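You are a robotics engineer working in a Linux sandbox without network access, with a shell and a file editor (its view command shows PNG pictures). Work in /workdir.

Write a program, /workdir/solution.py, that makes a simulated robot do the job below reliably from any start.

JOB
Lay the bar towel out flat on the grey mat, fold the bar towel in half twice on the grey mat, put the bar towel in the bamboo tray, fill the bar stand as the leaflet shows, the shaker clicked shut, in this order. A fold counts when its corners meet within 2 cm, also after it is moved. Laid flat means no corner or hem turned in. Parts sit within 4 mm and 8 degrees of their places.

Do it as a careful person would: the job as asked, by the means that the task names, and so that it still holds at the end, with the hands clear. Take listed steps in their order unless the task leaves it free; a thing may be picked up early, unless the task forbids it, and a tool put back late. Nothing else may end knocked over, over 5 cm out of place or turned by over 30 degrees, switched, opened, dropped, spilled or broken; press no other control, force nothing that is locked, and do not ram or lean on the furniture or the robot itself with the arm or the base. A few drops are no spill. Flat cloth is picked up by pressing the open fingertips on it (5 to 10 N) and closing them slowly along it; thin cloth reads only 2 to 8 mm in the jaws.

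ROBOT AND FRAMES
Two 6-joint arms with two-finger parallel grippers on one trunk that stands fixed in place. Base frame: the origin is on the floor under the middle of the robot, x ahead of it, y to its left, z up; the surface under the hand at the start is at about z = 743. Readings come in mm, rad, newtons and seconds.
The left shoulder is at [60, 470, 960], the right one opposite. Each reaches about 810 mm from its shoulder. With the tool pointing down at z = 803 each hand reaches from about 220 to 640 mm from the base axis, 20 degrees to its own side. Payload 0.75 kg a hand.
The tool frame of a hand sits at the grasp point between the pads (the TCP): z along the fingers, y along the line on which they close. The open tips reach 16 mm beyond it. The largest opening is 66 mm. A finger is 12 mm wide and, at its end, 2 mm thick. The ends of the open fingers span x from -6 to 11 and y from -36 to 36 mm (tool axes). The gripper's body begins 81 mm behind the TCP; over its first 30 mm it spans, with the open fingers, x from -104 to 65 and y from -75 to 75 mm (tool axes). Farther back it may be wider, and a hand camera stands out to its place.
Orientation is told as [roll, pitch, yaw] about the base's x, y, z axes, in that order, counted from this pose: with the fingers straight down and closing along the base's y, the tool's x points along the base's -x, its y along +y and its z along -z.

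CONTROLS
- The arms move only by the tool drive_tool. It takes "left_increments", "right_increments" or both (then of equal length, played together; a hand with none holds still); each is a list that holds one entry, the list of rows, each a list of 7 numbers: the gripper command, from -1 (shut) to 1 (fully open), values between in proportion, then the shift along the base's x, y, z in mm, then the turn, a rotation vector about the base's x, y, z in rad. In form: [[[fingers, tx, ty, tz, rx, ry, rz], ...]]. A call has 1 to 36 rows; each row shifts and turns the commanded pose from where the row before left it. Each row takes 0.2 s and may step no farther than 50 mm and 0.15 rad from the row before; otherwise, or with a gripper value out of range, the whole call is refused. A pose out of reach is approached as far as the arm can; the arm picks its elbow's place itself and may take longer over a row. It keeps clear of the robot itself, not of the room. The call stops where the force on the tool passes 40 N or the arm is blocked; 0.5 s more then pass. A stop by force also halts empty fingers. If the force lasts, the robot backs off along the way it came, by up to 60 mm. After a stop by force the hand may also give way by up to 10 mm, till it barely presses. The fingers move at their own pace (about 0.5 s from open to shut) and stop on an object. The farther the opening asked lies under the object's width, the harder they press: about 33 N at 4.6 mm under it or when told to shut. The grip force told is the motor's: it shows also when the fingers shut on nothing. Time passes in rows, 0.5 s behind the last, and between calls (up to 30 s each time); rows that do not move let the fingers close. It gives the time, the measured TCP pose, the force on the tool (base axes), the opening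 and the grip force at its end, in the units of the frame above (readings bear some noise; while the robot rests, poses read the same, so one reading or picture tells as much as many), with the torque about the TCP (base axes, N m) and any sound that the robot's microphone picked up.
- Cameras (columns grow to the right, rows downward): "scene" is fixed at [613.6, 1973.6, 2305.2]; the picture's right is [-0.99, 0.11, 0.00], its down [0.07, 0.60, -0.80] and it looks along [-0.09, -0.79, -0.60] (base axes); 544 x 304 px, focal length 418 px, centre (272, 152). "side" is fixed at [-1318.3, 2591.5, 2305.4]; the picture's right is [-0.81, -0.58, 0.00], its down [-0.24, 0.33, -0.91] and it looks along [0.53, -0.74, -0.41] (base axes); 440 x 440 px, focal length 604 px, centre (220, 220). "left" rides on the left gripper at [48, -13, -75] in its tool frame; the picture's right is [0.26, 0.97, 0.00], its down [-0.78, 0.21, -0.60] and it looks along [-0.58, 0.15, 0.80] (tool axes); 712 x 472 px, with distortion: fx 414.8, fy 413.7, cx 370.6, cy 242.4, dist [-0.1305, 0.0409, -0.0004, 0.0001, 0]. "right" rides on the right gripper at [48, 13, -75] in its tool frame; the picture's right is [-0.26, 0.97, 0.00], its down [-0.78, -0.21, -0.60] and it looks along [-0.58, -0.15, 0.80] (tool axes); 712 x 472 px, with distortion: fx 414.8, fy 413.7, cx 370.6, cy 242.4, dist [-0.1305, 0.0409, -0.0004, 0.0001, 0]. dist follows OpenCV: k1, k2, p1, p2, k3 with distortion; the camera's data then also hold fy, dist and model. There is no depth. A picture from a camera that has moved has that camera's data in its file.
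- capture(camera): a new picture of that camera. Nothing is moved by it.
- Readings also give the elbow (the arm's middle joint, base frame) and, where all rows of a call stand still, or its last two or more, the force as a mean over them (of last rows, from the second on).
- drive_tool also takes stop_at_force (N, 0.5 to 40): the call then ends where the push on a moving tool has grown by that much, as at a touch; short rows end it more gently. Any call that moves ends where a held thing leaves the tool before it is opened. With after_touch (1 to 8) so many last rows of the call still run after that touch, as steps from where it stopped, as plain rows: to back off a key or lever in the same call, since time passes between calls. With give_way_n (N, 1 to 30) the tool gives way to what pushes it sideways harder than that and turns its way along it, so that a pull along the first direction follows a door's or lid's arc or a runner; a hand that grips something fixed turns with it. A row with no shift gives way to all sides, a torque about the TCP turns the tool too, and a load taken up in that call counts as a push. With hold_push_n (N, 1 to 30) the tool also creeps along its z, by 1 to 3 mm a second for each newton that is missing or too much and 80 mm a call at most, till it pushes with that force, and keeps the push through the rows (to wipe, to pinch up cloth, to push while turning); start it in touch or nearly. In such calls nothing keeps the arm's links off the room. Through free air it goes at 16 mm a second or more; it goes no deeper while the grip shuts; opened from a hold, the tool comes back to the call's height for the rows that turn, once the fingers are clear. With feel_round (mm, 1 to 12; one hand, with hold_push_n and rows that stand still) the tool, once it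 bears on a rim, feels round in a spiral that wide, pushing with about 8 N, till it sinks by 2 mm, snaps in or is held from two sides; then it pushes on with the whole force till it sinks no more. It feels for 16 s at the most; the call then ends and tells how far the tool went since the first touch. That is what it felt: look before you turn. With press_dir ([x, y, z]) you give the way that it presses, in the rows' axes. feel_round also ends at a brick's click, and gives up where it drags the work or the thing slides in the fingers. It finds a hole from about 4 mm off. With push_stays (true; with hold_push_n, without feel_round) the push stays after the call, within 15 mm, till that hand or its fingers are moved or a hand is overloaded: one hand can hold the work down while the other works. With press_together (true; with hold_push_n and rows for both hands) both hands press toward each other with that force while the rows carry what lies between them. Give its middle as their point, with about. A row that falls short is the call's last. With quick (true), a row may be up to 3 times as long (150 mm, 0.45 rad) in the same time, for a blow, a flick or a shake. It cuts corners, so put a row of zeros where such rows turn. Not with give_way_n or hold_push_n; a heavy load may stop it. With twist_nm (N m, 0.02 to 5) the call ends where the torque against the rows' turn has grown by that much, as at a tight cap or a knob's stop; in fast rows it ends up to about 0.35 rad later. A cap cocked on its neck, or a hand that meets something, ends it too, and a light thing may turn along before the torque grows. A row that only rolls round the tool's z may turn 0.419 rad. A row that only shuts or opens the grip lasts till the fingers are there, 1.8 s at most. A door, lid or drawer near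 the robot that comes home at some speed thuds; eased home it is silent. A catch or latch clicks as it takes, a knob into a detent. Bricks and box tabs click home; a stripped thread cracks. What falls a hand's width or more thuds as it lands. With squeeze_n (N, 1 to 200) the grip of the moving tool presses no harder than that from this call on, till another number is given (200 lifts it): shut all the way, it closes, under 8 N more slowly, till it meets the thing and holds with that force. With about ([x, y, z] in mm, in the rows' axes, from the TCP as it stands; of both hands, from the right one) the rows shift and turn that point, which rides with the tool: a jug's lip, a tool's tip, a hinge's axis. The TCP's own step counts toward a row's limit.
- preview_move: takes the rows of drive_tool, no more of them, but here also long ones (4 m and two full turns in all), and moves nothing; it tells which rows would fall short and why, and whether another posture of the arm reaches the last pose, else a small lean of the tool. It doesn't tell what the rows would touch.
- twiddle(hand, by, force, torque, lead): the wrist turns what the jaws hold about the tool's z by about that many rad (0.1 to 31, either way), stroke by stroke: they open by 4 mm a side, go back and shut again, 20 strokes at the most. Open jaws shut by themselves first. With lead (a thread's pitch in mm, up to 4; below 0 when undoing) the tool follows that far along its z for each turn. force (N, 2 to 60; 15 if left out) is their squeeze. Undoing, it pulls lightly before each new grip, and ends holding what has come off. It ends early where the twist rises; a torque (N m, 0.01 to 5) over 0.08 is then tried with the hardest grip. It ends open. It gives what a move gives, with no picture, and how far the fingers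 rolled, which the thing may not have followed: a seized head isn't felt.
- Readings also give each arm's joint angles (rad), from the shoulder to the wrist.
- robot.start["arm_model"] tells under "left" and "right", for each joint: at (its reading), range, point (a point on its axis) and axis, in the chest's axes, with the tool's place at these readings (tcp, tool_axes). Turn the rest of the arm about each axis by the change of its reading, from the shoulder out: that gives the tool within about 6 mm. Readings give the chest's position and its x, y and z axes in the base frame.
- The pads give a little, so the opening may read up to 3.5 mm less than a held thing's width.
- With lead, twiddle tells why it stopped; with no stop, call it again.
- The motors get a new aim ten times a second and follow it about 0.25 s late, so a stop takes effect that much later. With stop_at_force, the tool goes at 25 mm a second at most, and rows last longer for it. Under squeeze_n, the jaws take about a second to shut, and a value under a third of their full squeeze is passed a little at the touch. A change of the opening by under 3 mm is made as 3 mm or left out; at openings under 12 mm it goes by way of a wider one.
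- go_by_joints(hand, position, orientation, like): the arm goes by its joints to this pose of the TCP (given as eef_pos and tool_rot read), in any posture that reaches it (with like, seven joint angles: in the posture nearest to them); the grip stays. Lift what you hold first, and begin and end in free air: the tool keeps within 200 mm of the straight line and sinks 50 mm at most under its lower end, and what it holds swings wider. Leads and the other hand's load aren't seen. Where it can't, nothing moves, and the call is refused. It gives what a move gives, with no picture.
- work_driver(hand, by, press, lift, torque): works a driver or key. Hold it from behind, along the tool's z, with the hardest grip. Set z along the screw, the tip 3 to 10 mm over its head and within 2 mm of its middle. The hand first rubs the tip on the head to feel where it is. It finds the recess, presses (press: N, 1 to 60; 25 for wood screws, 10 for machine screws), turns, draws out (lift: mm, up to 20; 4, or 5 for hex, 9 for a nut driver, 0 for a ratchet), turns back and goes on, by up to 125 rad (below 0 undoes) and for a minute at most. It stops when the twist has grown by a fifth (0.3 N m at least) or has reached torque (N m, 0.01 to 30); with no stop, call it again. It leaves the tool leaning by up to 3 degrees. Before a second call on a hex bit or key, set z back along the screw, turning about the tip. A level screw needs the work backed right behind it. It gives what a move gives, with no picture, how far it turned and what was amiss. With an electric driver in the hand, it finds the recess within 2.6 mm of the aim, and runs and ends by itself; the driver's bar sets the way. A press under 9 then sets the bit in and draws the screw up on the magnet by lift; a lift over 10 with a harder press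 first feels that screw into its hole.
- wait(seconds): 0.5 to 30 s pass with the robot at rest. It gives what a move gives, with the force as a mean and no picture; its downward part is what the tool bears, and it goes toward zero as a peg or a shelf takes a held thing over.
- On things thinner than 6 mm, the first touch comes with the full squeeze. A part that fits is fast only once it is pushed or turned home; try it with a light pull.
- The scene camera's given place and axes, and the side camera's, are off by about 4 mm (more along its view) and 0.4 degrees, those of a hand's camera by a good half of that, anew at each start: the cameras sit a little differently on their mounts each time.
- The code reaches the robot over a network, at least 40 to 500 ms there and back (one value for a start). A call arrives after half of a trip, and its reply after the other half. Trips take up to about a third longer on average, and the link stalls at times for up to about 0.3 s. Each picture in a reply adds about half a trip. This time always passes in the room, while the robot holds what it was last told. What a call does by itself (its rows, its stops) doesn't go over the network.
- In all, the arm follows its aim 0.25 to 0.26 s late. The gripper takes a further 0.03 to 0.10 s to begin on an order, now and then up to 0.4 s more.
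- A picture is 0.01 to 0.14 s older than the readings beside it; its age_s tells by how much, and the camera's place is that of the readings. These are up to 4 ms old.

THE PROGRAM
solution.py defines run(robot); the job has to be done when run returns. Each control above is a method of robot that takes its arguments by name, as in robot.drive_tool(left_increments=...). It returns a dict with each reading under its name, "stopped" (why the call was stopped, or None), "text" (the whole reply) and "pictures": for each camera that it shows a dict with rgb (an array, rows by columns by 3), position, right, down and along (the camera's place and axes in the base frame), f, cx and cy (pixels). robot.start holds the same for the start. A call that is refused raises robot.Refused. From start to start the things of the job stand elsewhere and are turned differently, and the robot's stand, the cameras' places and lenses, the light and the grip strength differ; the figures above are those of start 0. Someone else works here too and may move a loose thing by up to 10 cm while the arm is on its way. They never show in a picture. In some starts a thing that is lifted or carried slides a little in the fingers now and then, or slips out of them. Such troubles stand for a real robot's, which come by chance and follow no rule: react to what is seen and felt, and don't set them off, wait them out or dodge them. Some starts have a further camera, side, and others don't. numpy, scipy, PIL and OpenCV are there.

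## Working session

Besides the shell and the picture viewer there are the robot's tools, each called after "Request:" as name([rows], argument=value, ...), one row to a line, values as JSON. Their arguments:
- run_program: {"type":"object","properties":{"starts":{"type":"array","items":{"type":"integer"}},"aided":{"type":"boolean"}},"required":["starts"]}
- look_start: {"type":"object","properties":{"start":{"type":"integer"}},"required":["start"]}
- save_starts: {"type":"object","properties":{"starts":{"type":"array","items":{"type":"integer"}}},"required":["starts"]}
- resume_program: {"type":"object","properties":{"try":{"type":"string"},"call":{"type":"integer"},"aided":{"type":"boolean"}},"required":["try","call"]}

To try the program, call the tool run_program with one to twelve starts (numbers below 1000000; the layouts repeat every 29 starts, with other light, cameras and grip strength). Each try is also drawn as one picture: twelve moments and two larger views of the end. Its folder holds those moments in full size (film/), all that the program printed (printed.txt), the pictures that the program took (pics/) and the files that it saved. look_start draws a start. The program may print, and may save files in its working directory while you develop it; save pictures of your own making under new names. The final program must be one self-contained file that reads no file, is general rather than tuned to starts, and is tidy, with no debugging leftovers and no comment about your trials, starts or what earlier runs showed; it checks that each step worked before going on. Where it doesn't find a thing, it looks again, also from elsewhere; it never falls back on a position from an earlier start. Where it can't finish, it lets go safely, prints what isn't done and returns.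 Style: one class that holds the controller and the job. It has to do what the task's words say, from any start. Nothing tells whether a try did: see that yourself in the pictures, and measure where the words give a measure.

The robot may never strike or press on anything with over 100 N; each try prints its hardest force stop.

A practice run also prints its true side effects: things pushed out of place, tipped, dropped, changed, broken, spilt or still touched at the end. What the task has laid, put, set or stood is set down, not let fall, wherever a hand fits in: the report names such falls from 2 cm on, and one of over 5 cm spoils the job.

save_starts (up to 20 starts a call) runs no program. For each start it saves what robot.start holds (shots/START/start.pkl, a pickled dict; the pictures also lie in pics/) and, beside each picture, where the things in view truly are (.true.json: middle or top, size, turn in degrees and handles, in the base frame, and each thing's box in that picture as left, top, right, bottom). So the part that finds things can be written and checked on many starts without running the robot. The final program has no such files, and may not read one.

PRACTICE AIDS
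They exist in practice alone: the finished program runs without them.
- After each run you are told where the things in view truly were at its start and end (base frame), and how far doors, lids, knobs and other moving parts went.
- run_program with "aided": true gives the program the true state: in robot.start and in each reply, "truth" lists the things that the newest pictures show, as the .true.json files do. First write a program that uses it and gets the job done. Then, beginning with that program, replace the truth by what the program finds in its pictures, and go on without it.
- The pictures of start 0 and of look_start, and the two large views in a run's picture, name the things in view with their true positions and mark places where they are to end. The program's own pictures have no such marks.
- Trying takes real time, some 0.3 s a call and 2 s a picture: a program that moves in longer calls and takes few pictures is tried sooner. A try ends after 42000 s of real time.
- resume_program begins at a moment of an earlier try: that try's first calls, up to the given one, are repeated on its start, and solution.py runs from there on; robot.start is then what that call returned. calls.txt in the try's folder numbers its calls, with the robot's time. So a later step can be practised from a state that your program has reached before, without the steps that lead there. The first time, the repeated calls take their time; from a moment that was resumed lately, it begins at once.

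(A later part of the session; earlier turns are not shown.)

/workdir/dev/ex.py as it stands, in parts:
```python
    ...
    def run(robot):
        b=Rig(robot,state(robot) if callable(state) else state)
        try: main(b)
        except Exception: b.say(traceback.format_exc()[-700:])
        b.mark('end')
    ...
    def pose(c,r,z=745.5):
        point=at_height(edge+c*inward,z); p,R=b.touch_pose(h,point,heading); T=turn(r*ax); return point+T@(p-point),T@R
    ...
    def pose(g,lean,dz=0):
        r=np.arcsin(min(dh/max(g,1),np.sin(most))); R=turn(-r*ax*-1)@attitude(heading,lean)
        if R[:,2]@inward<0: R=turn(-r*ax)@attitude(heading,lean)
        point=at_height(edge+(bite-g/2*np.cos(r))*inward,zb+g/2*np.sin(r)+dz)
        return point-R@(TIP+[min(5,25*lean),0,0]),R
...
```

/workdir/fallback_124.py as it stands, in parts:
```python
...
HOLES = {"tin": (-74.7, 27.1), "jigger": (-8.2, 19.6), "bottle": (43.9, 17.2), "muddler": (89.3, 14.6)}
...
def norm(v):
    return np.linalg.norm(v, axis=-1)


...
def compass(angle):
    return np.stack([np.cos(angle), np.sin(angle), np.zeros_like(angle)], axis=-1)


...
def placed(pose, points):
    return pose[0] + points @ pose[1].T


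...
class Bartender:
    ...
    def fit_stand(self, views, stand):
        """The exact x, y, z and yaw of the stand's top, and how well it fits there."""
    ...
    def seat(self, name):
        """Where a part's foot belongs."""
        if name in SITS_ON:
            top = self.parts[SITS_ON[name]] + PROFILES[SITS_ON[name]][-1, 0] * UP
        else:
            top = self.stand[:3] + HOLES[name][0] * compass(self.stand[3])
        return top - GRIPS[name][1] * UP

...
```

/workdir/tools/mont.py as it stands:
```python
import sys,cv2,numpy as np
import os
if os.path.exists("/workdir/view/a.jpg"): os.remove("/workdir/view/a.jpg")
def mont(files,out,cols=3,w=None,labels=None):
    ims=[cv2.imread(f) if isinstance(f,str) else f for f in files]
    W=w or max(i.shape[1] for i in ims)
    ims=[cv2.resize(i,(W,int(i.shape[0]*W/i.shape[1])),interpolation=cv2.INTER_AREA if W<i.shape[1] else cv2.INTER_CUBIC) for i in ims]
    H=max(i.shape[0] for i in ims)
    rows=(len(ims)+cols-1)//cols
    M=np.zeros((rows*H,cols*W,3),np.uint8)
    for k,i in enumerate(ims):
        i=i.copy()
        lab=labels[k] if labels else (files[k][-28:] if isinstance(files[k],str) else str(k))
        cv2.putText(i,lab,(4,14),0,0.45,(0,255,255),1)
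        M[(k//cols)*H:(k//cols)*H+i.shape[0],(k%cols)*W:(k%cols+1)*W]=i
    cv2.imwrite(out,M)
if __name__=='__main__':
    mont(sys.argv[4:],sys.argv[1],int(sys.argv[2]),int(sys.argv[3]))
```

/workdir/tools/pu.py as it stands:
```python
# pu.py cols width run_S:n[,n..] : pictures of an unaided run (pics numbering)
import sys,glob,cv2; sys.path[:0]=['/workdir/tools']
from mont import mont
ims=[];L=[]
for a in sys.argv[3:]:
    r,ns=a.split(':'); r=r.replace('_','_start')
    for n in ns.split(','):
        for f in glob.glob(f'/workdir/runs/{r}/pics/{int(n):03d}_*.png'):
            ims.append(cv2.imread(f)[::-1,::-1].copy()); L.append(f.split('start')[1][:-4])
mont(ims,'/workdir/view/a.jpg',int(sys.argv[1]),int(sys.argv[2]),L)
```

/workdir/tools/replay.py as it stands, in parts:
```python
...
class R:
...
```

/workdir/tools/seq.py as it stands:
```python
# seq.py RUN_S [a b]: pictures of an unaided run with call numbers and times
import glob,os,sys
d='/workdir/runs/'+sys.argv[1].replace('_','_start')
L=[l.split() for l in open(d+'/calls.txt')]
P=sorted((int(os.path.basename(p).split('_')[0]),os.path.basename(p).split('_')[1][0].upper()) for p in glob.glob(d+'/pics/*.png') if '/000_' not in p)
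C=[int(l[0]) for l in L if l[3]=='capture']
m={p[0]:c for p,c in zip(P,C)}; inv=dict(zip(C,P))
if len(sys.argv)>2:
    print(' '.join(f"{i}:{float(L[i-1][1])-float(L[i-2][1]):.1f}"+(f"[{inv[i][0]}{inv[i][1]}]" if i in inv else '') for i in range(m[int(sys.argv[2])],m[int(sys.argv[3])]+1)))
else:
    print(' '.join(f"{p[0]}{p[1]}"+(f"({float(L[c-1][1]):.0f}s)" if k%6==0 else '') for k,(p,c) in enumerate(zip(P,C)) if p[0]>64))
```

View /workdir/runs/134_start339/film.png

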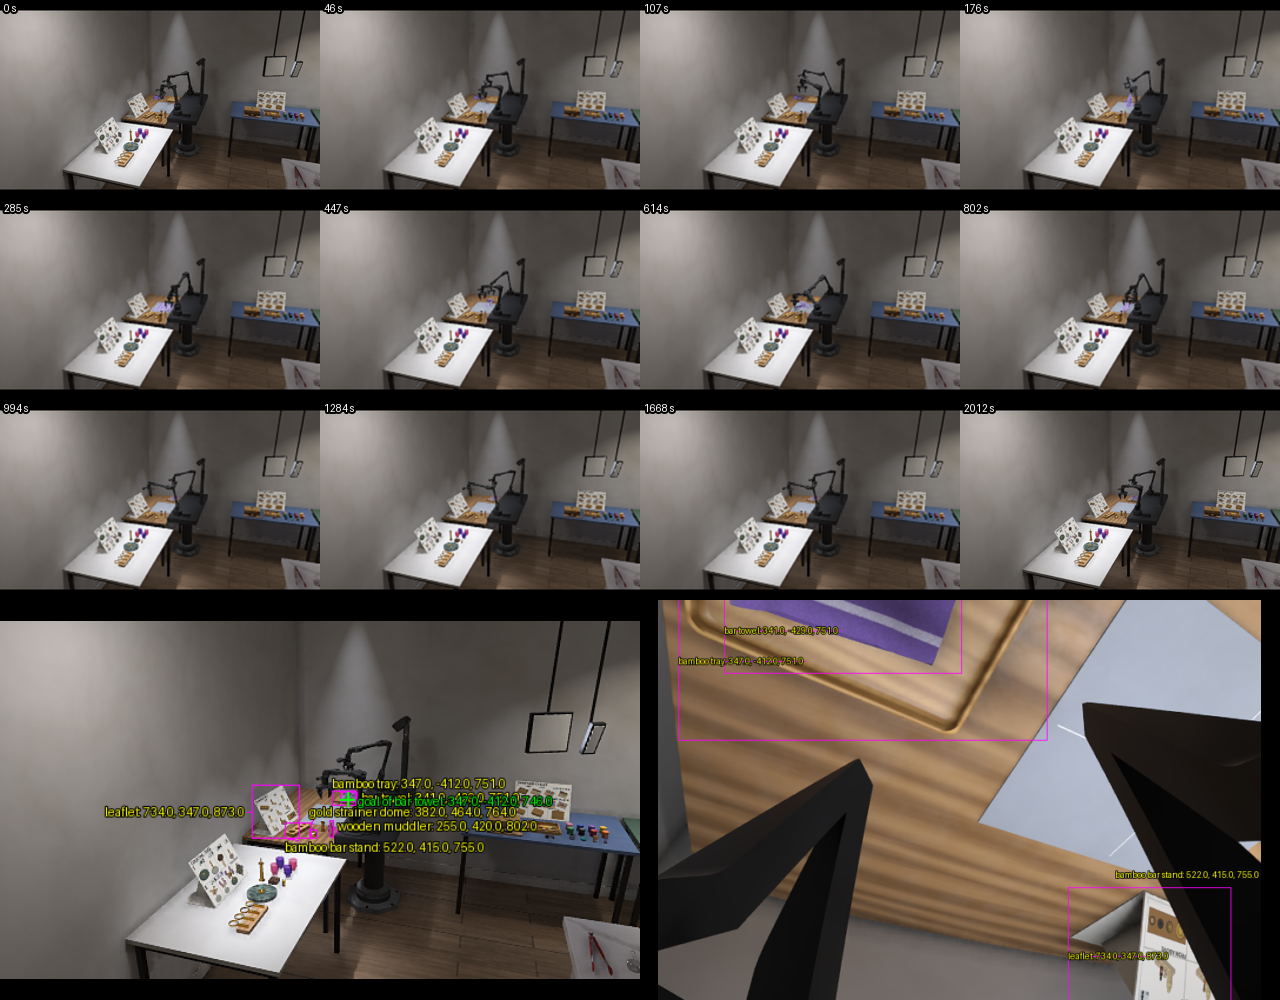

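```bash
cd /workdir && python3 tools/seq.py 134_339 506 527; python3 tools/pu.py 3 520 134_339:498,506,508,525,527,529 && cp view/a.jpg view/b.jpg; python3 tools/pu.py 5 384 134_304:229,230,232,234,236,238,261,262,293,294,325,326,388,389,402,483,540,596,653,710,767,822,878,1037,1103
```

```text
453:0.1[506L] 454:2.2 455:0.1[508L] 456:1.1 457:1.5 458:0.9 459:0.8 460:0.9 461:0.8 462:0.8 463:0.9 464:2.0 465:2.5 466:1.4 467:1.4 468:0.9 469:0.8 470:2.8 471:0.1[525L] 472:3.9 473:0.1[527L]
```

View /workdir/view/b.jpg

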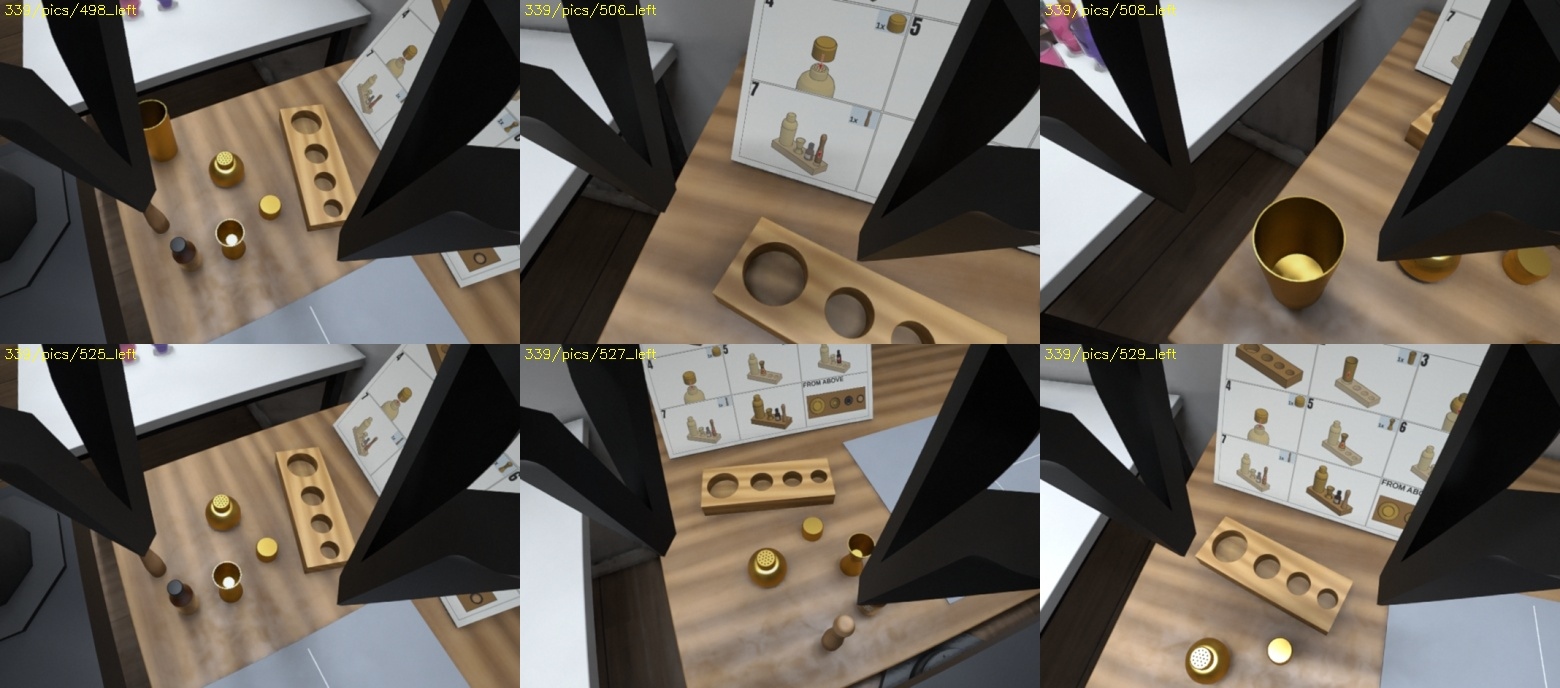

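View /workdir/view/a.jpg

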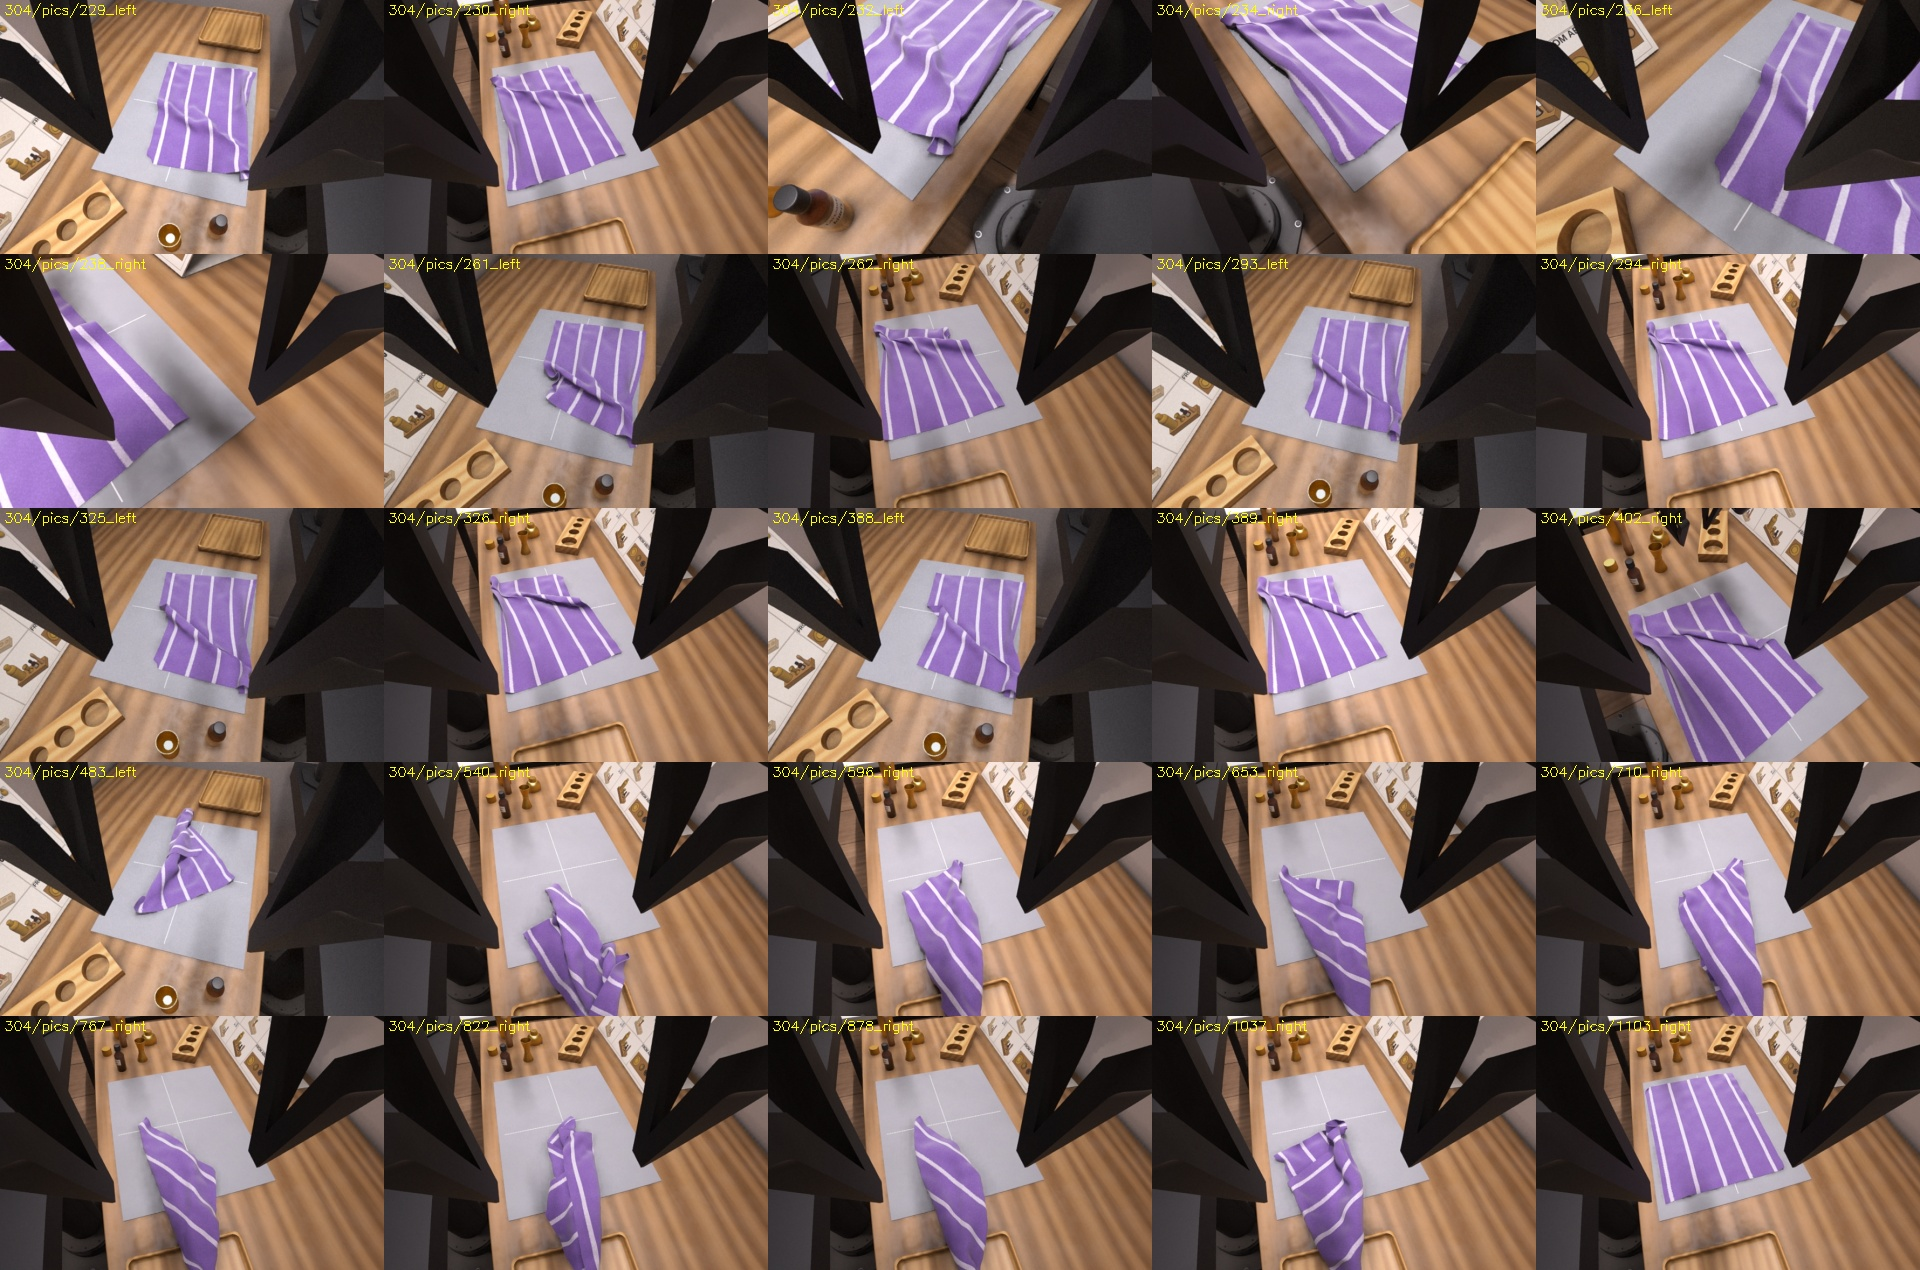

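```bash
cd /workdir; python3 tools/pu.py 5 384 134_304:501,508,516,523,531,558,565,572,580,587,615,622,629,637,644,729,736,743,750,758; awk '/def take_corner/,/def fold_lengthwise/' src/40_towel.py | grep -v '#DBG'
```

```text
    def take_corner(self, hand, corner, inset):
        """Take a flat corner by the edge of its long hem, which leaves no pleat. Tells whether the hand has it."""
        self.inset[hand] = inset
        with suppress(Trouble):
            for _ in range(3):
                corner = self.inspect_corner(hand, corner["point"])
                if corner["score"] < FLAT_CORNER - 0.25:
                    break
                edge = corner["point"] + inset * corner["long"]
                if self.take_edge(hand, edge, corner["long"], corner["short"], **HEM_GRIP):
                    return True
        return False

    def take_side(self, hand, towel, corner, axis, inset, grip):
        """Take the lying towel by a side along one of its axes, at some distance from a corner (two signs)."""
        sides = -towel["axes"].T[:2] * np.array(corner)[:, None]
        along, inward = sides[axis], sides[1 - axis]
        for _ in range(3):
            edge = self.find_edge(hand, towel["middle"] - towel["size"] / 2 @ sides, along, inward, inset)
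            if self.take_edge(hand, edge, along, inward, **grip):
                return
        raise Trouble(f"the {hand} hand does not get hold of the towel")

    def take_any_corner(self, hand, view):
        """Pick the towel up by what looks most like a corner; if it was held before, by the end far from that hold.

        Where several corners may lie on each other, both fingers come down on the uppermost one.
        Tells whether the towel is in reach.
        """
        fresh = self.folded or self.last_grip is None
        origin, scale = (view["middle"], 400) if fresh else (self.last_grip, 30)
        if self.folded:
            origin, scale = view["middle"] - [70, 90, 0], 100

        def merit(corner):
            return corner["score"] + norm(corner["point"] - origin) / scale + self.dice.uniform(0, 0.1)

        middle = {"point": view["middle"], "inward": -compass(self.outward(hand, view["middle"])), "score": 1}
        for corner in sorted(view["corners"], key=merit, reverse=True) + [middle]:
            run, aside, _ = ((view["outline"] - corner["point"]) @ turn(bearing(corner["point"] - origin) * UP)).T
            if self.folded or not fresh and np.ptp(aside[run > -15]) > 55:
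                depth, opening = 46, 48
            else:
                depth, opening = 42 if fresh and corner["score"] < FLAT_CORNER else 30, FULL_OPENING
            point = corner["point"] + depth * corner["inward"]
            try:
                pose = self.touch_pose(hand, at_height(point, self.ground(point)), bearing(corner["inward"]), opening)
            except Trouble:
                continue
            self.pinch({hand: pose}, opening)
            self.check_hold([hand])
            self.folded = False
            return True
        return False

    def pick_up_towel(self):
        """Take the towel in the right hand. If it lies too far to the left for that, the left hand fetches it."""
        view = self.find_towel()
        self.swing({"left": self.resting_pose("left")})
        if not self.take_any_corner("right", view):
            self.swing({"right": self.resting_pose("right")})
            if self.take_any_corner("left", view):
                self.trail("left")
            raise Trouble("the towel is out of the right hand's reach")

    def trail(self, hand, twist=0.0, farther=0.0):
        """Let the towel hang from one hand, clear of the bar parts, and draw it over the mat till it lies stretched."""
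        x = self.towel_place()[0] - 35
        limit = min([125] + [foot[1] - np.sqrt(max((100 + 0.6 * PROFILES[name][-1, 0]) ** 2 - (foot[0] - x) ** 2, 0))
                             for name, foot in self.parts.items()])
        first, last = (-125, limit - 15) if hand == "left" else (limit, limit - 460)
        position = self.pose(hand)[0]
        rotation = attitude(SIDE[hand] * (twist - np.pi / 2))
        self.swing({hand: self.aloft(hand, [min(position[0], 540), position[1], 1130], rotation, 25)})
        for point, step in (([x, first, 1200], 35), ([x, first + 0.72 * (last - first), 880], 30),
                            ([x, last - farther, 845 + farther], 25)):
            places = np.linspace(self.pose(hand)[0], point, 4)[1:]
            self.glide({hand: [self.aloft(hand, place, rotation, 25) for place in places]}, step)

    def hold_diagonal(self):
        """Trail the towel by a corner, and take the corner at its far end with the left hand.

        Tells whether the flap with that corner's long hem will hang on the far side (1) or on the near one (-1).
        """
        self.pick_up_towel()
        longest = 0
        for twist, farther, least in ((0.1, 0, 80), (1.3, 30, 80), (0.7, 30, 75), (-0.5, 30, 70), (2.0, 30, 55)):
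            self.trail("right", twist, farther)
            self.check_hold(["right"])
            held = self.tip("right")
            view = self.see_towel(self.look_at("left", at_height(held + [0, 310, 0], CLOTH_Z), -1.4))
            end = max(view["corners"], key=lambda corner: corner["point"][1] + 25 * corner["score"],
                      default={"point": held, "score": 0})
            is_open = end["score"] > FLAT_CORNER - 0.1 and self.open_length(view, end) >= least
            longest = max(longest, norm(end["point"] - held))
            if longest < (1.54 if is_open else 1.36) * norm(TOWEL_HALF):
                break
            if is_open and self.take_corner("left", end, 12.5):
                line = at_height(held - end["point"], 0)
                stripes = np.array([self.stripe_direction(view, end["point"] + part * line, 30)
                                    for part in (0.15, 0.45, 0.6)])
                return 1 if np.sin(2 * (bearing(stripes.T) - bearing(line))).sum() > 0 else -1
            self.swing({"left": self.resting_pose("left")})
        raise Trouble("the trailing towel does not end in an open corner")

    def lay_doubled(self, way):
        """Lay the towel down doubled along its diagonal, and free the right hand.

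        Tells the upper flap's corner, if it shows.
        """
        place = np.array([400, min(self.mat[1] - 40, -50), CLOTH_Z])
        half = self.tauten(place + 310 * UP, 186)
        wipes = ((70, 240), (-50, 120), (-130, 110), (-140, 280), (-140, 230), (20, 70), (120, 32))
        self.carry([self.pair(place + [-way * x, 0, z], half) for x, z in wipes])
        self.let_go(["right"])
        held = at_height(self.tip("left"), CLOTH_Z)
        view = self.see_towel(self.look_at("right", held + [way * 150, -270, 0], 1.3, 400))

        def merit(corner):
            hem = held - corner["point"]
            stripes = self.stripe_direction(view, corner["point"] + 0.55 * hem + 25 * corner["short"], 35)
            covered = abs(stripes @ corner["long"]) < 0.85
            misfit = abs(norm(hem) - 2 * TOWEL_HALF[1] + 25)
            return corner["score"] + unit(hem) @ corner["long"] / 2 - misfit / 50 - 2 * covered

        return max((corner for corner in view["corners"] if merit(corner) > 0), key=merit, default=None)

    def hold_long_hem(self, way):
        """Change the right hand's hold from the end of the diagonal to the end of the left hand's long hem."""
        corner = self.lay_doubled(way)
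        if corner is None:
            view = self.see_towel(self.look_at("right", self.last_grip, 1.3, 330))
            self.last_grip = self.tip("left")
            if view["corners"] and self.take_any_corner("right", view):
                corner = self.lay_doubled(-way)
        if corner is None or not self.take_corner("right", corner, 16):
            raise Trouble("the corner of the towel's upper flap does not lie open")

    def towel_place(self):
        """Where the flat towel's middle belongs: on the mat, toward where the arms reach best and away from the bar."""
        best = [414, min([-25] + [foot[1] - 280 for foot in self.parts.values()])]
        return at_height(np.clip(best, self.mat[:2] - 18, self.mat[:2] + 14), CLOTH_Z)

    def lay_out(self):
        """Let the towel hang from a long hem and draw it onto the mat, toward the robot."""
        left, right = (self.inset[hand] for hand in HANDS)
        place = self.towel_place() + [0, (right - left) / 2, 0]
        half = self.tauten(place + [40, 0, 320], TOWEL_HALF[1] - (left + right) / 2 - 1)
        far = min(230, 665 - place[0])
        stations = ((far, 305, 0, 0), (far - 10, 265, 0, 0), (55, 160, 1, 0.1),
                    (-45, 77, 3, 0.2), (-108, 30, 4, 0.15), (-136, 8, 4, 0.1))
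        self.carry([self.pair(place + [x, 0, z], half + stretch, roll) for x, z, stretch, roll in stations], 22)
        self.let_go(HANDS)

    def take_hem(self, towel, hems):
        """Take the laid towel by the long hem whose corners lie better, past whatever is turned in at its ends."""
        def merit(way):
            lack = max(2 * TOWEL_HALF[1] - norm(hems[way]["left"]["point"] - hems[way]["right"]["point"]), 10)
            return sum(np.clip(corner["score"], 0.2, 0.72) for corner in hems[way].values()) - lack / 100

        for way in sorted((1, -1), key=merit, reverse=True):
            try:
                for hand in HANDS:
                    self.inset[hand] = 52 if hems[way][hand]["score"] < FLAT_CORNER - 0.1 else 14
                    self.take_side(hand, towel, (way, SIDE[hand]), 1, self.inset[hand], HEM_GRIP)
                return
            except Trouble as trouble:
                self.leave_towel()
        raise Trouble("the hands do not get hold of a long hem")

    def spread_towel(self):
        """Lay the towel out flat on the mat, however it lies now. Tells how it and its corners lie then."""
        lays = 0
        for attempt in range(SPREAD_TRIES + 1):
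            towel = self.survey_mat()
            hems = self.inspect_hems(towel) if towel and len(towel["points"]) > 2.4 * TOWEL_HALF.prod() else None
            if hems and self.lies_flat(towel, hems, min(12 + attempt, 17)):
                return towel, hems
            if attempt == SPREAD_TRIES:
                break
            lays = lays + 1 if hems and lays < 5 else 0
            try:
                if lays:
                    self.take_hem(towel, hems)
                else:
                    self.hold_long_hem(self.hold_diagonal())
                self.lay_out()
            except Trouble as trouble:
                lays += 2
                self.leave_towel()
        raise Trouble("the towel does not lie flat")

    # ------------------------------------------------------------------ folding

    def fold_lengthwise(self, towel, hems):
```

View /workdir/view/a.jpg

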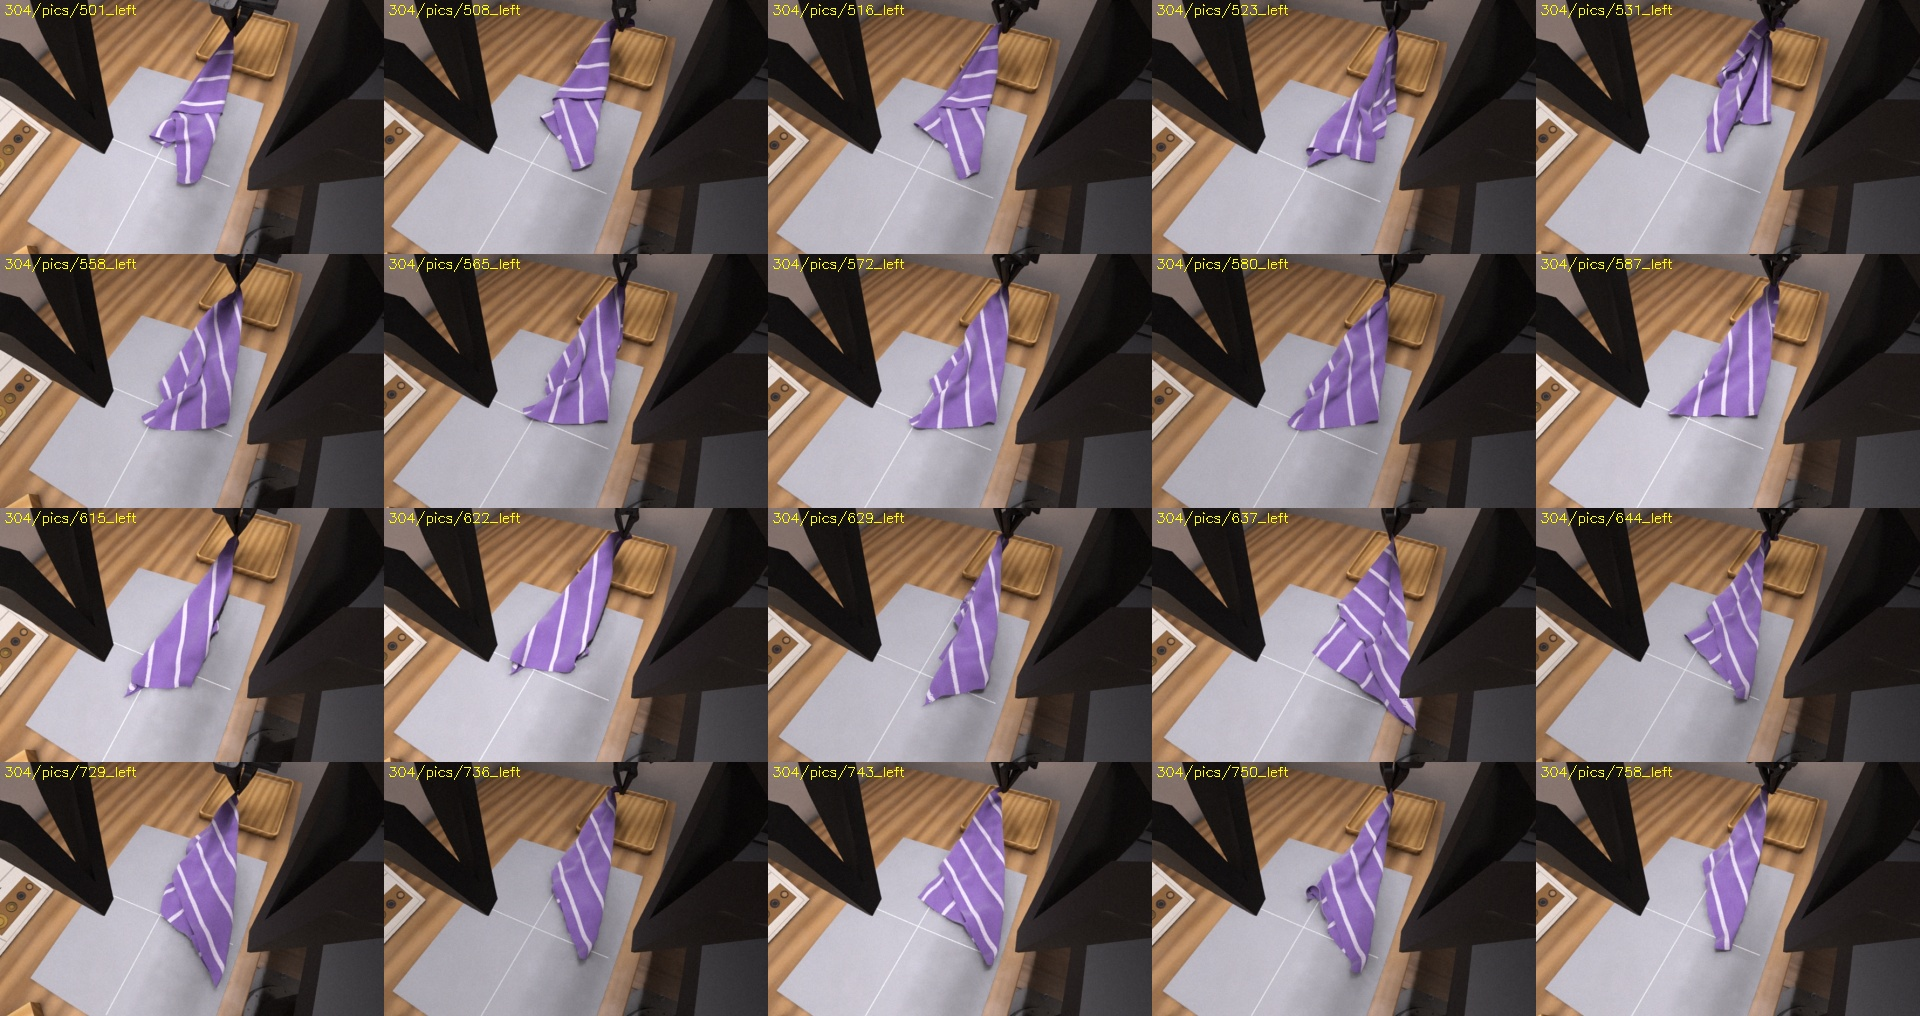

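```bash
cd /workdir && grep -n "as trouble" solution.py; cat > tools/ev.py <<'E'
# ev.py RUN: per unaided try: spread tries, flat-view picture, bar surveys, hovers per grip
import glob,os,sys,json,numpy as np
for d in sorted(glob.glob(f'/workdir/runs/{sys.argv[1]}_start*')):
    P=sorted((int(os.path.basename(p).split('_')[0]),os.path.basename(p).split('_')[1][0].upper(),json.load(open(p))) for p in glob.glob(d+'/pics/*.json') if '/000_' not in p and 'true' not in p)
    P=[p for p in P if p[0]>65 or p[0]>62 and p[1]=='L']
    key=lambda p:np.r_[p[2]['position'],300*np.array(p[2]['along'])]
    sv=[p[0] for p in P if p[1]=='L' and np.abs(key(p)-key(P[0])).max()<12]
    mats=[a[0] for a,b in zip(P,P[1:]) if a[1]=='L' and b[1]=='R' and b[0]==a[0]+1]
    hov=[a[0] for a,b in zip(P,P[1:]) if a[1]=='R' and b[1]=='L' and b[0]==a[0]+1]
    g=[];n=0
    for p in P:
        if p[0] in hov: n+=1
        elif p[0]-1 not in hov and n: g.append(n); n=0
    print(d.split('start')[1],'mat views',len(mats)-2,'flat',mats[-2],'surveys',sv[1:5],'hovers',g)
E
python3 tools/ev.py 133; python3 tools/ev.py 134; ls -d runs/124_* runs/127_* runs/132_* runs/121_* | tr '\n' ' '; for d in runs/124_* runs/127_* runs/121_*; do echo -n "$(basename $d):$(grep -c ' height ' $d/printed.txt) "; done
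```

```text
1468:            except Trouble as trouble:
2098:            except Trouble as trouble:
2123:        except (Trouble, self.robot.Refused) as trouble:
291 mat views 1 flat 139 surveys [217] hovers [1, 1, 1, 1, 1, 1]
292 mat views 1 flat 137 surveys [214, 241, 269] hovers [1, 1, 1, 1, 1, 1]
293 mat views 3 flat 258 surveys [331] hovers [1, 1, 1, 4, 1, 1]
294 mat views 1 flat 163 surveys [238] hovers [1, 1, 1, 1, 1, 1]
295 mat views 5 flat 308 surveys [380] hovers [1, 1, 1, 2, 1, 1]
296 mat views 1 flat 171 surveys [246, 475] hovers [1, 1, 1, 4, 1, 1]
297 mat views 4 flat 311 surveys [382] hovers [1, 1, 1, 1, 1, 1]
298 mat views 5 flat 275 surveys [348, 413, 640] hovers [1, 1, 1, 10, 1, 2, 1]
299 mat views 1 flat 136 surveys [212, 479] hovers [1, 1, 1, 10, 2, 1, 1]
300 mat views 3 flat 212 surveys [286, 477] hovers [1, 1, 1, 1, 1, 1]
301 mat views 2 flat 160 surveys [238] hovers [1, 1, 1, 1, 1, 1]
307 mat views 3 flat 279 surveys [351] hovers [1, 1, 1, 5, 1, 1]
302 mat views 2 flat 177 surveys [251] hovers [1, 1, 1, 1, 1, 1]
303 mat views 1 flat 149 surveys [226] hovers [1, 1, 1, 1, 1, 1]
304 mat views 19 flat 1102 surveys [1170] hovers [1, 2, 1, 1, 1, 1]
305 mat views 2 flat 177 surveys [253] hovers [1, 1, 1, 1, 1, 1]
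306 mat views 1 flat 150 surveys [226, 419] hovers [1, 1, 1, 1, 1, 1]
337 mat views 1 flat 138 surveys [215] hovers [1, 1, 1, 1, 1, 1]
338 mat views 6 flat 340 surveys [412, 438] hovers [1, 1, 1, 1, 1, 1]
339 mat views 8 flat 426 surveys [498, 525, 550, 574] hovers []
340 mat views 4 flat 311 surveys [382, 408] hovers [1, 1, 1, 1, 1, 1]
341 mat views 2 flat 208 surveys [284] hovers [1, 1, 1, 1, 1, 1]
342 mat views 1 flat 140 surveys [216] hovers [1, 1, 1, 2, 1, 1]
343 mat views 1 flat 146 surveys [223] hovers [1, 1, 1, 2, 1, 1]
runs/121_start215 runs/121_start216 runs/121_start217 runs/121_start218 runs/121_start219 runs/121_start220 runs/121_start221 runs/121_start222 runs/121_start232 runs/121_start233 runs/121_start234 runs/121_start235 runs/124_start267 runs/124_start268 runs/124_start269 runs/124_start270 runs/124_start271 runs/124_start272 runs/124_start273 runs/124_start274 runs/124_start275 runs/124_start276 runs/124_start277 runs/124_start278 runs/127_start110 runs/127_start139 runs/127_start52 runs/127_start57 runs/127_start81 runs/127_start86 runs/132_start13 runs/132_start14 runs/132_start16 runs/132_start23 124_start267:0 124_start268:0 124_start269:0 124_start270:0 124_start271:0 124_start272:0 124_start273:0 124_start274:0 124_start275:0 124_start276:0 124_start277:0 124_start278:0 127_start110:0 127_start139:0 127_start52:0 127_start57:0 127_start81:0 127_start86:0 121_start215:0 121_start216:0 121_start217:0 121_start218:0 121_start219:0 121_start220:0 121_start221:0 121_start222:0 121_start232:0 121_start233:0 121_start234:0 121_start235:0 
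```

```bash
cd /workdir && sed -n 1455,1475p solution.py; for d in runs/124_* runs/127_* runs/121_*; do echo -n "$(basename $d | sed s/start//):$(grep -c 'height ' $d/out.txt) "; done; echo; python3 tools/seq.py 134_306 380 421 2>/dev/null || python3 tools/seq.py 134_306 | tail -c 330; python3 tools/seq.py 134_338 | grep -o "412L.*" | cut -c1-120; python3 tools/seq.py 134_340 | grep -o "382L.*" | cut -c1-120
```

```text
        towel = self.check_folds(self.survey_tray())
        if (np.abs((towel["points"] - self.tray[0]) @ self.tray[1])[:, :2] > TRAY_HALF + 4).any():
            raise Trouble("the towel lies on the tray's rim")

    def put_towel_away(self):
        """Spread the towel, fold it twice and put it in the tray; if a step fails, begin anew."""
        for _ in range(TOWEL_TRIES):
            towel, hems = self.spread_towel()
            try:
                self.fold_lengthwise(towel, hems)
                self.slide_to_middle()
                self.square_grip()
                return self.draw_into_tray(self.fold_across())
            except Trouble as trouble:
                reason = trouble
                self.leave_towel()
        raise reason

    # ------------------------------------------------------------------ seeing the bar parts

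    def fingers_in(self, view):
124_267:6 124_268:6 124_269:8 124_270:7 124_271:6 124_272:6 124_273:6 124_274:6 124_275:6 124_276:6 124_277:6 124_278:6 127_110:7 127_139:6 127_52:6 127_57:6 127_81:6 127_86:7 121_215:6 121_216:9 121_217:7 121_218:6 121_219:6 121_220:6 121_221:6 121_222:9 121_232:15 121_233:6 121_234:6 121_235:6 
 192L 200L(328s) 201R 204R 207R 218R 220R 222R(374s) 226L 228L 230L 232L 235L 237L(407s) 252R 253L 272L 274L 276L 291R(480s) 292L 307L 310L 324R 325L 352L(561s) 354L 369R 370L 388L 390L 393L(623s) 395L 397L 399L 401L 419L 421L(669s) 423L 425L 427L 429L 432L 434L(699s) 436L 438L 452R 453L 472L 474L(753s) 476L 491R 492L 511L 513L
412L 414L 416L 418L(812s) 420L 422L 438L 440L 442L 444L(861s) 446L 448L 463R 464L 482L 484L(927s) 487L 501R 502L 517L 52
382L 384L 386L(772s) 388L 390L 392L 408L 410L 412L(822s) 414L 416L 419L 433R 434L 451L(886s) 454L 456L 470R 471L 485L 48
```

```bash
cd /workdir && python3 tools/seq.py 134_306 401 419; python3 tools/seq.py 134_338 422 438; python3 tools/seq.py 134_340 392 408;  python3 tools/pu.py 6 320 134_302:178 134_303:150 134_304:1103 134_305:178 134_306:151 134_337:139 134_338:341 134_339:427 134_340:312 134_341:209 134_342:141 134_343:147 134_306:228,421 134_338:414,440 134_340:384,410; awk '/plan jigger/,/plan bottle/' runs/121_start232/out.txt | cut -c1-150 | head -52
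```

```text
357:0.1[401L] 358:1.2 359:1.5 360:0.8 361:0.8 362:0.9 363:0.8 364:0.9 365:0.9 366:0.9 367:2.1 368:2.3 369:1.4 370:1.7 371:0.8 372:0.8 373:3.5 374:0.2[419L]
373:0.3[422L] 374:1.8 375:1.6 376:1.0 377:0.9 378:1.0 379:1.0 380:1.0 381:0.9 382:2.0 383:1.6 384:2.2 385:0.9 386:1.0 387:3.3 388:0.3[438L]
344:0.3[392L] 345:1.4 346:1.6 347:1.2 348:1.0 349:1.0 350:0.9 351:1.0 352:1.0 353:2.2 354:1.6 355:2.2 356:1.0 357:1.0 358:3.3 359:0.4[408L]
[292] plan jigger 32.03 [  0. 330. 250.]
[294] stand [-0.1 -0.6 -0.7  0.2] 767.57 0.96
[296] check jigger [-1.2  1.4 -0. ] 0.92 [-0.6  0.5  0. ] 0
[298]    lower [ 1.6 -1.  36.3] 0 [ 0.7 -0.8  1.7]
[299]    lower [ 0.3 -0.2 24.9] 0 [ 1.4 -0.7  2.8]
[300]    lower [ 0.8  0.3 16.1] 0 [ 1.2 -0.7  1.7]
[301]    lower [ 0.6 -0.5 11.3] 0 [ 0.8 -0.6  2. ]
[302]    lower [-0.6 -0.7  7.4] 0 [0.7 0.  1.4]
[303]    lower [0.2 0.2 3.6] 0 [-0.7 -0.1  1.3]
[304]    lower [ 0.2  0.1 -0.1] 0 [ 0.4 -0.2  1.4]
[305] grip 32.9 33.46
[305] MARK heldjigger t 571.7
[310] side [-1.  -3.1 -0.9] 0.92
[311] held [ 0.1  0.  -0.9 -0.6 -0.2] 0.72 [ 0.6  0.1 -2.5 -0.7 -0.4] 0.79 [ 0.2 -0.4  2.1] [0.1 1.3] 1
[312]    lower [-0.3 -1.4 42.4] 0 [1.5 0.6 1.6]
[313]    lower [-0.3  0.2 35.8] 0 [1.4 0.2 1. ]
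[314]    lower [-0.3  0.7 30.8] 0 [ 0.9 -0.9  2.1]
[315]    lower [ 0.1 -0.2 26.4] 0 [ 0.9 -0.2  1. ]
[316]    lower [ 0.7 -0.4 26.1] 0 [0.2 1.3 3.9]
[317]    lower [ 1.4  0.  23.5] 0 [ 1.7 -0.8  7.5]
[317] height 0 23.49 0
[320] side [ 0.2 -6.1 -1.9] 0.92
[321] held [-0.5 -0.  -0.9 -0.2 -0. ] 0.76 [ 0.2  0.  -3.  -0.3 -0.1] 0.88 [ 0.4 -0.1  1.6] [1.2 1.2] 1
[322]    lower [ 1.4 -0.5 43.4] 0 [0.8 0.7 0.8]
[323]    lower [ 0.3 -0.3 35.9] 0 [1.4 0.3 1.6]
[324]    lower [-0.  -0.3 30. ] 0 [-0.4  0.1  1.2]
[325]    lower [ 0.5 -0.1 27.4] 0 [1.  0.  1.5]
[326]    lower [ 0.4  0.7 25.5] 0 [-3.9  0.7  2.8]
[327]    lower [-0.3  0.7 25.1] 0 [-7.4  1.9  7.2]
[327] height 0 25.13 0
[330] side [-0.5 -4.9 -1.4] 0.96
[331] held [-0.3  0.4 -0.3 -0.   0.5] 0.74 [-0.1  0.2 -0.7 -0.1  0.7] 0.79 [ 1.  -0.3  1.2] [0.7 1.3] 1
[332]    lower [ 0.4 -1.2 42.2] 0 [ 8.3 -0.8 -1.7]
[333]    lower [ 0.   0.9 36.8] 0 [0.9 0.4 0.5]
[334]    lower [-0.   0.  31.1] 0 [ 0.5 -0.4  0.5]
[335]    lower [ 1.  -0.2 27.7] 0 [ 1.2 -0.2  2.1]
[336]    lower [-0.1 -0.2 25.9] 0 [2.1 0.  2. ]
[337]    lower [ 1.4  0.9 25.1] 0 [2.1 0.9 8.4]
[337] height 0 25.13 0
[340] side [-0.3 -7.1 -2.3] 0.89
[341] held [ 0.1 -0.3 -0.7 -0.1 -0.1] 0.84 [ 0.5 -0.6 -1.5 -0.3  0.1] 0.86 [ 0.9 -1.1  1.1] [0.8 1.8] 2
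[342]    lower [-0.4 -0.1 39. ] 0 [ 1.6 -1.7  1.2]
[343]    lower [ 0.1 -0.  32.3] 0 [ 1.2 -0.5  1.5]
[344]    lower [ 0.1  0.1 29. ] 0 [ 0.8 -0.4  1. ]
[345]    lower [ 0.2  0.  25.8] 0 [ 1.3 -0.4  1.6]
[346]    lower [ 1.1 -0.4 25.6] 0 [ 1.3 -0.6  7.8]
[346] height 0 25.64 0
[349] side [-1.4 -5.9 -1.9] 0.95
[350] held [ 0.1 -0.1 -0.5  0.4 -0.3] 0.79 [ 0.2  0.  -0.8  0.5 -0.5] 0.78 [ 0.4 -0.4  1.6] [1.1 0.9] 1
[351]    lower [-0.1 -1.  44. ] 0 [-0.7 -0.8  1.5]
[352]    lower [ 0.3 -0.8 35.4] 0 [ 1.7 -0.2  1.5]
[353]    lower [ 0.7 -0.  30.2] 0 [ 0.2 -0.7  1. ]
```

View /workdir/view/a.jpg

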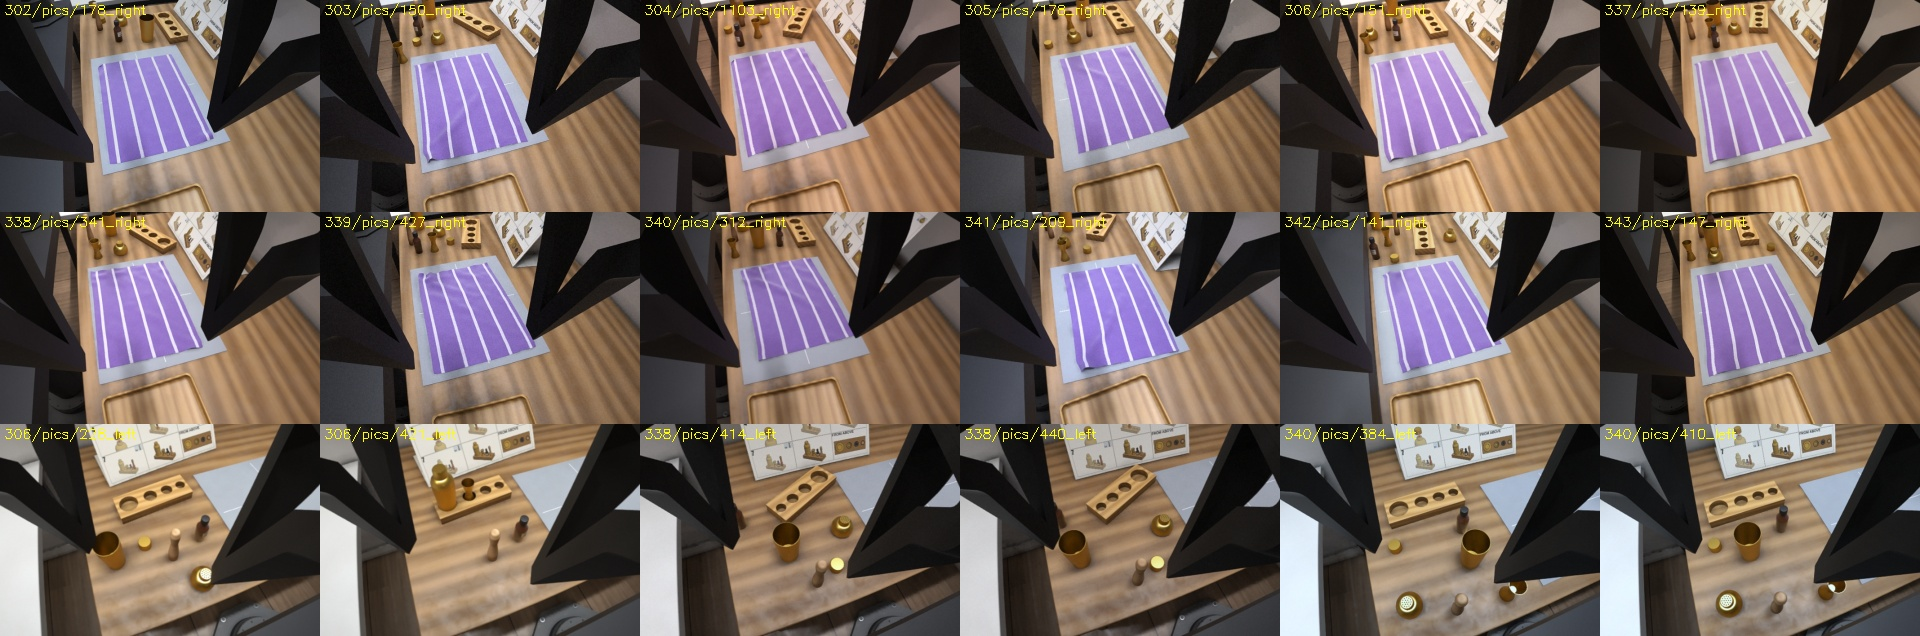

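```bash
cd /workdir
cat > tools/hov.py <<'E'
# hov.py FILE RUN_startS..: replay, and print the aiming errors at each first hover over a hole
import sys,re
src=open('/workdir/tools/replay.py').read().split('for d in sys.argv[2:]')[0]; exec(src)
B=sol.Bartender; old=B.hover
def hover(s,name,place,rotation):
    views=old(s,name,place,rotation)
    if name in sol.HOLES:
        if name not in LOG:
            st,q=s.fit_stand([views[1]],s.stand); seat=lambda t:t[:3]+sol.HOLES[name][0]*sol.compass(t[3])
            f=-rotation[:,0]*[1,1,0]; f/=np.linalg.norm(f); A=np.array([f,[-f[1],f[0],0],[0,0,1]])
            LOG[name]=dict(A=A,seat=seat(s.stand),refit=seat(st),q=q,n=0,yaw=s.stand[3],foot=sol.placed(s.pose('left'),s.held[0]),held=s.held,eye=views[1]['eye'],lean=np.arccos(-rotation[2,2]))
        LOG[name]['n']+=1
    return views
B.hover=hover
for d in sys.argv[2:]:
    LOG={}
    try: sol.run(R('/workdir/runs/'+d))
    except Stop as e: print(d,e)
    pickle.dump(LOG,open(f'/workdir/data/hov_{d}.pkl','wb'))
E
(python3 tools/hov.py fallback_122.py $(cd runs; ls -d 121_*) > /tmp/h1.txt 2>&1 &
python3 tools/hov.py fallback_124.py $(cd runs; ls -d 124_*) > /tmp/h2.txt 2>&1 & wait); cat /tmp/h1.txt /tmp/h2.txt | tail; ls data/hov_* | wc -l; grep -n "def off" -A6 dev/ex.py;  grep -n "def tr" -A6 dev/ex.py; tail -3 runs/121_start232/out.txt | cut -c1-300
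```

```text
124_start275 call 692 differs in form
24
[548] check muddler [0.1 0.7 0. ] 0.77 [ 0.5 -0.1 -2.2] 0
[548] BAR DONE
[550] MARK end t 908.6
```

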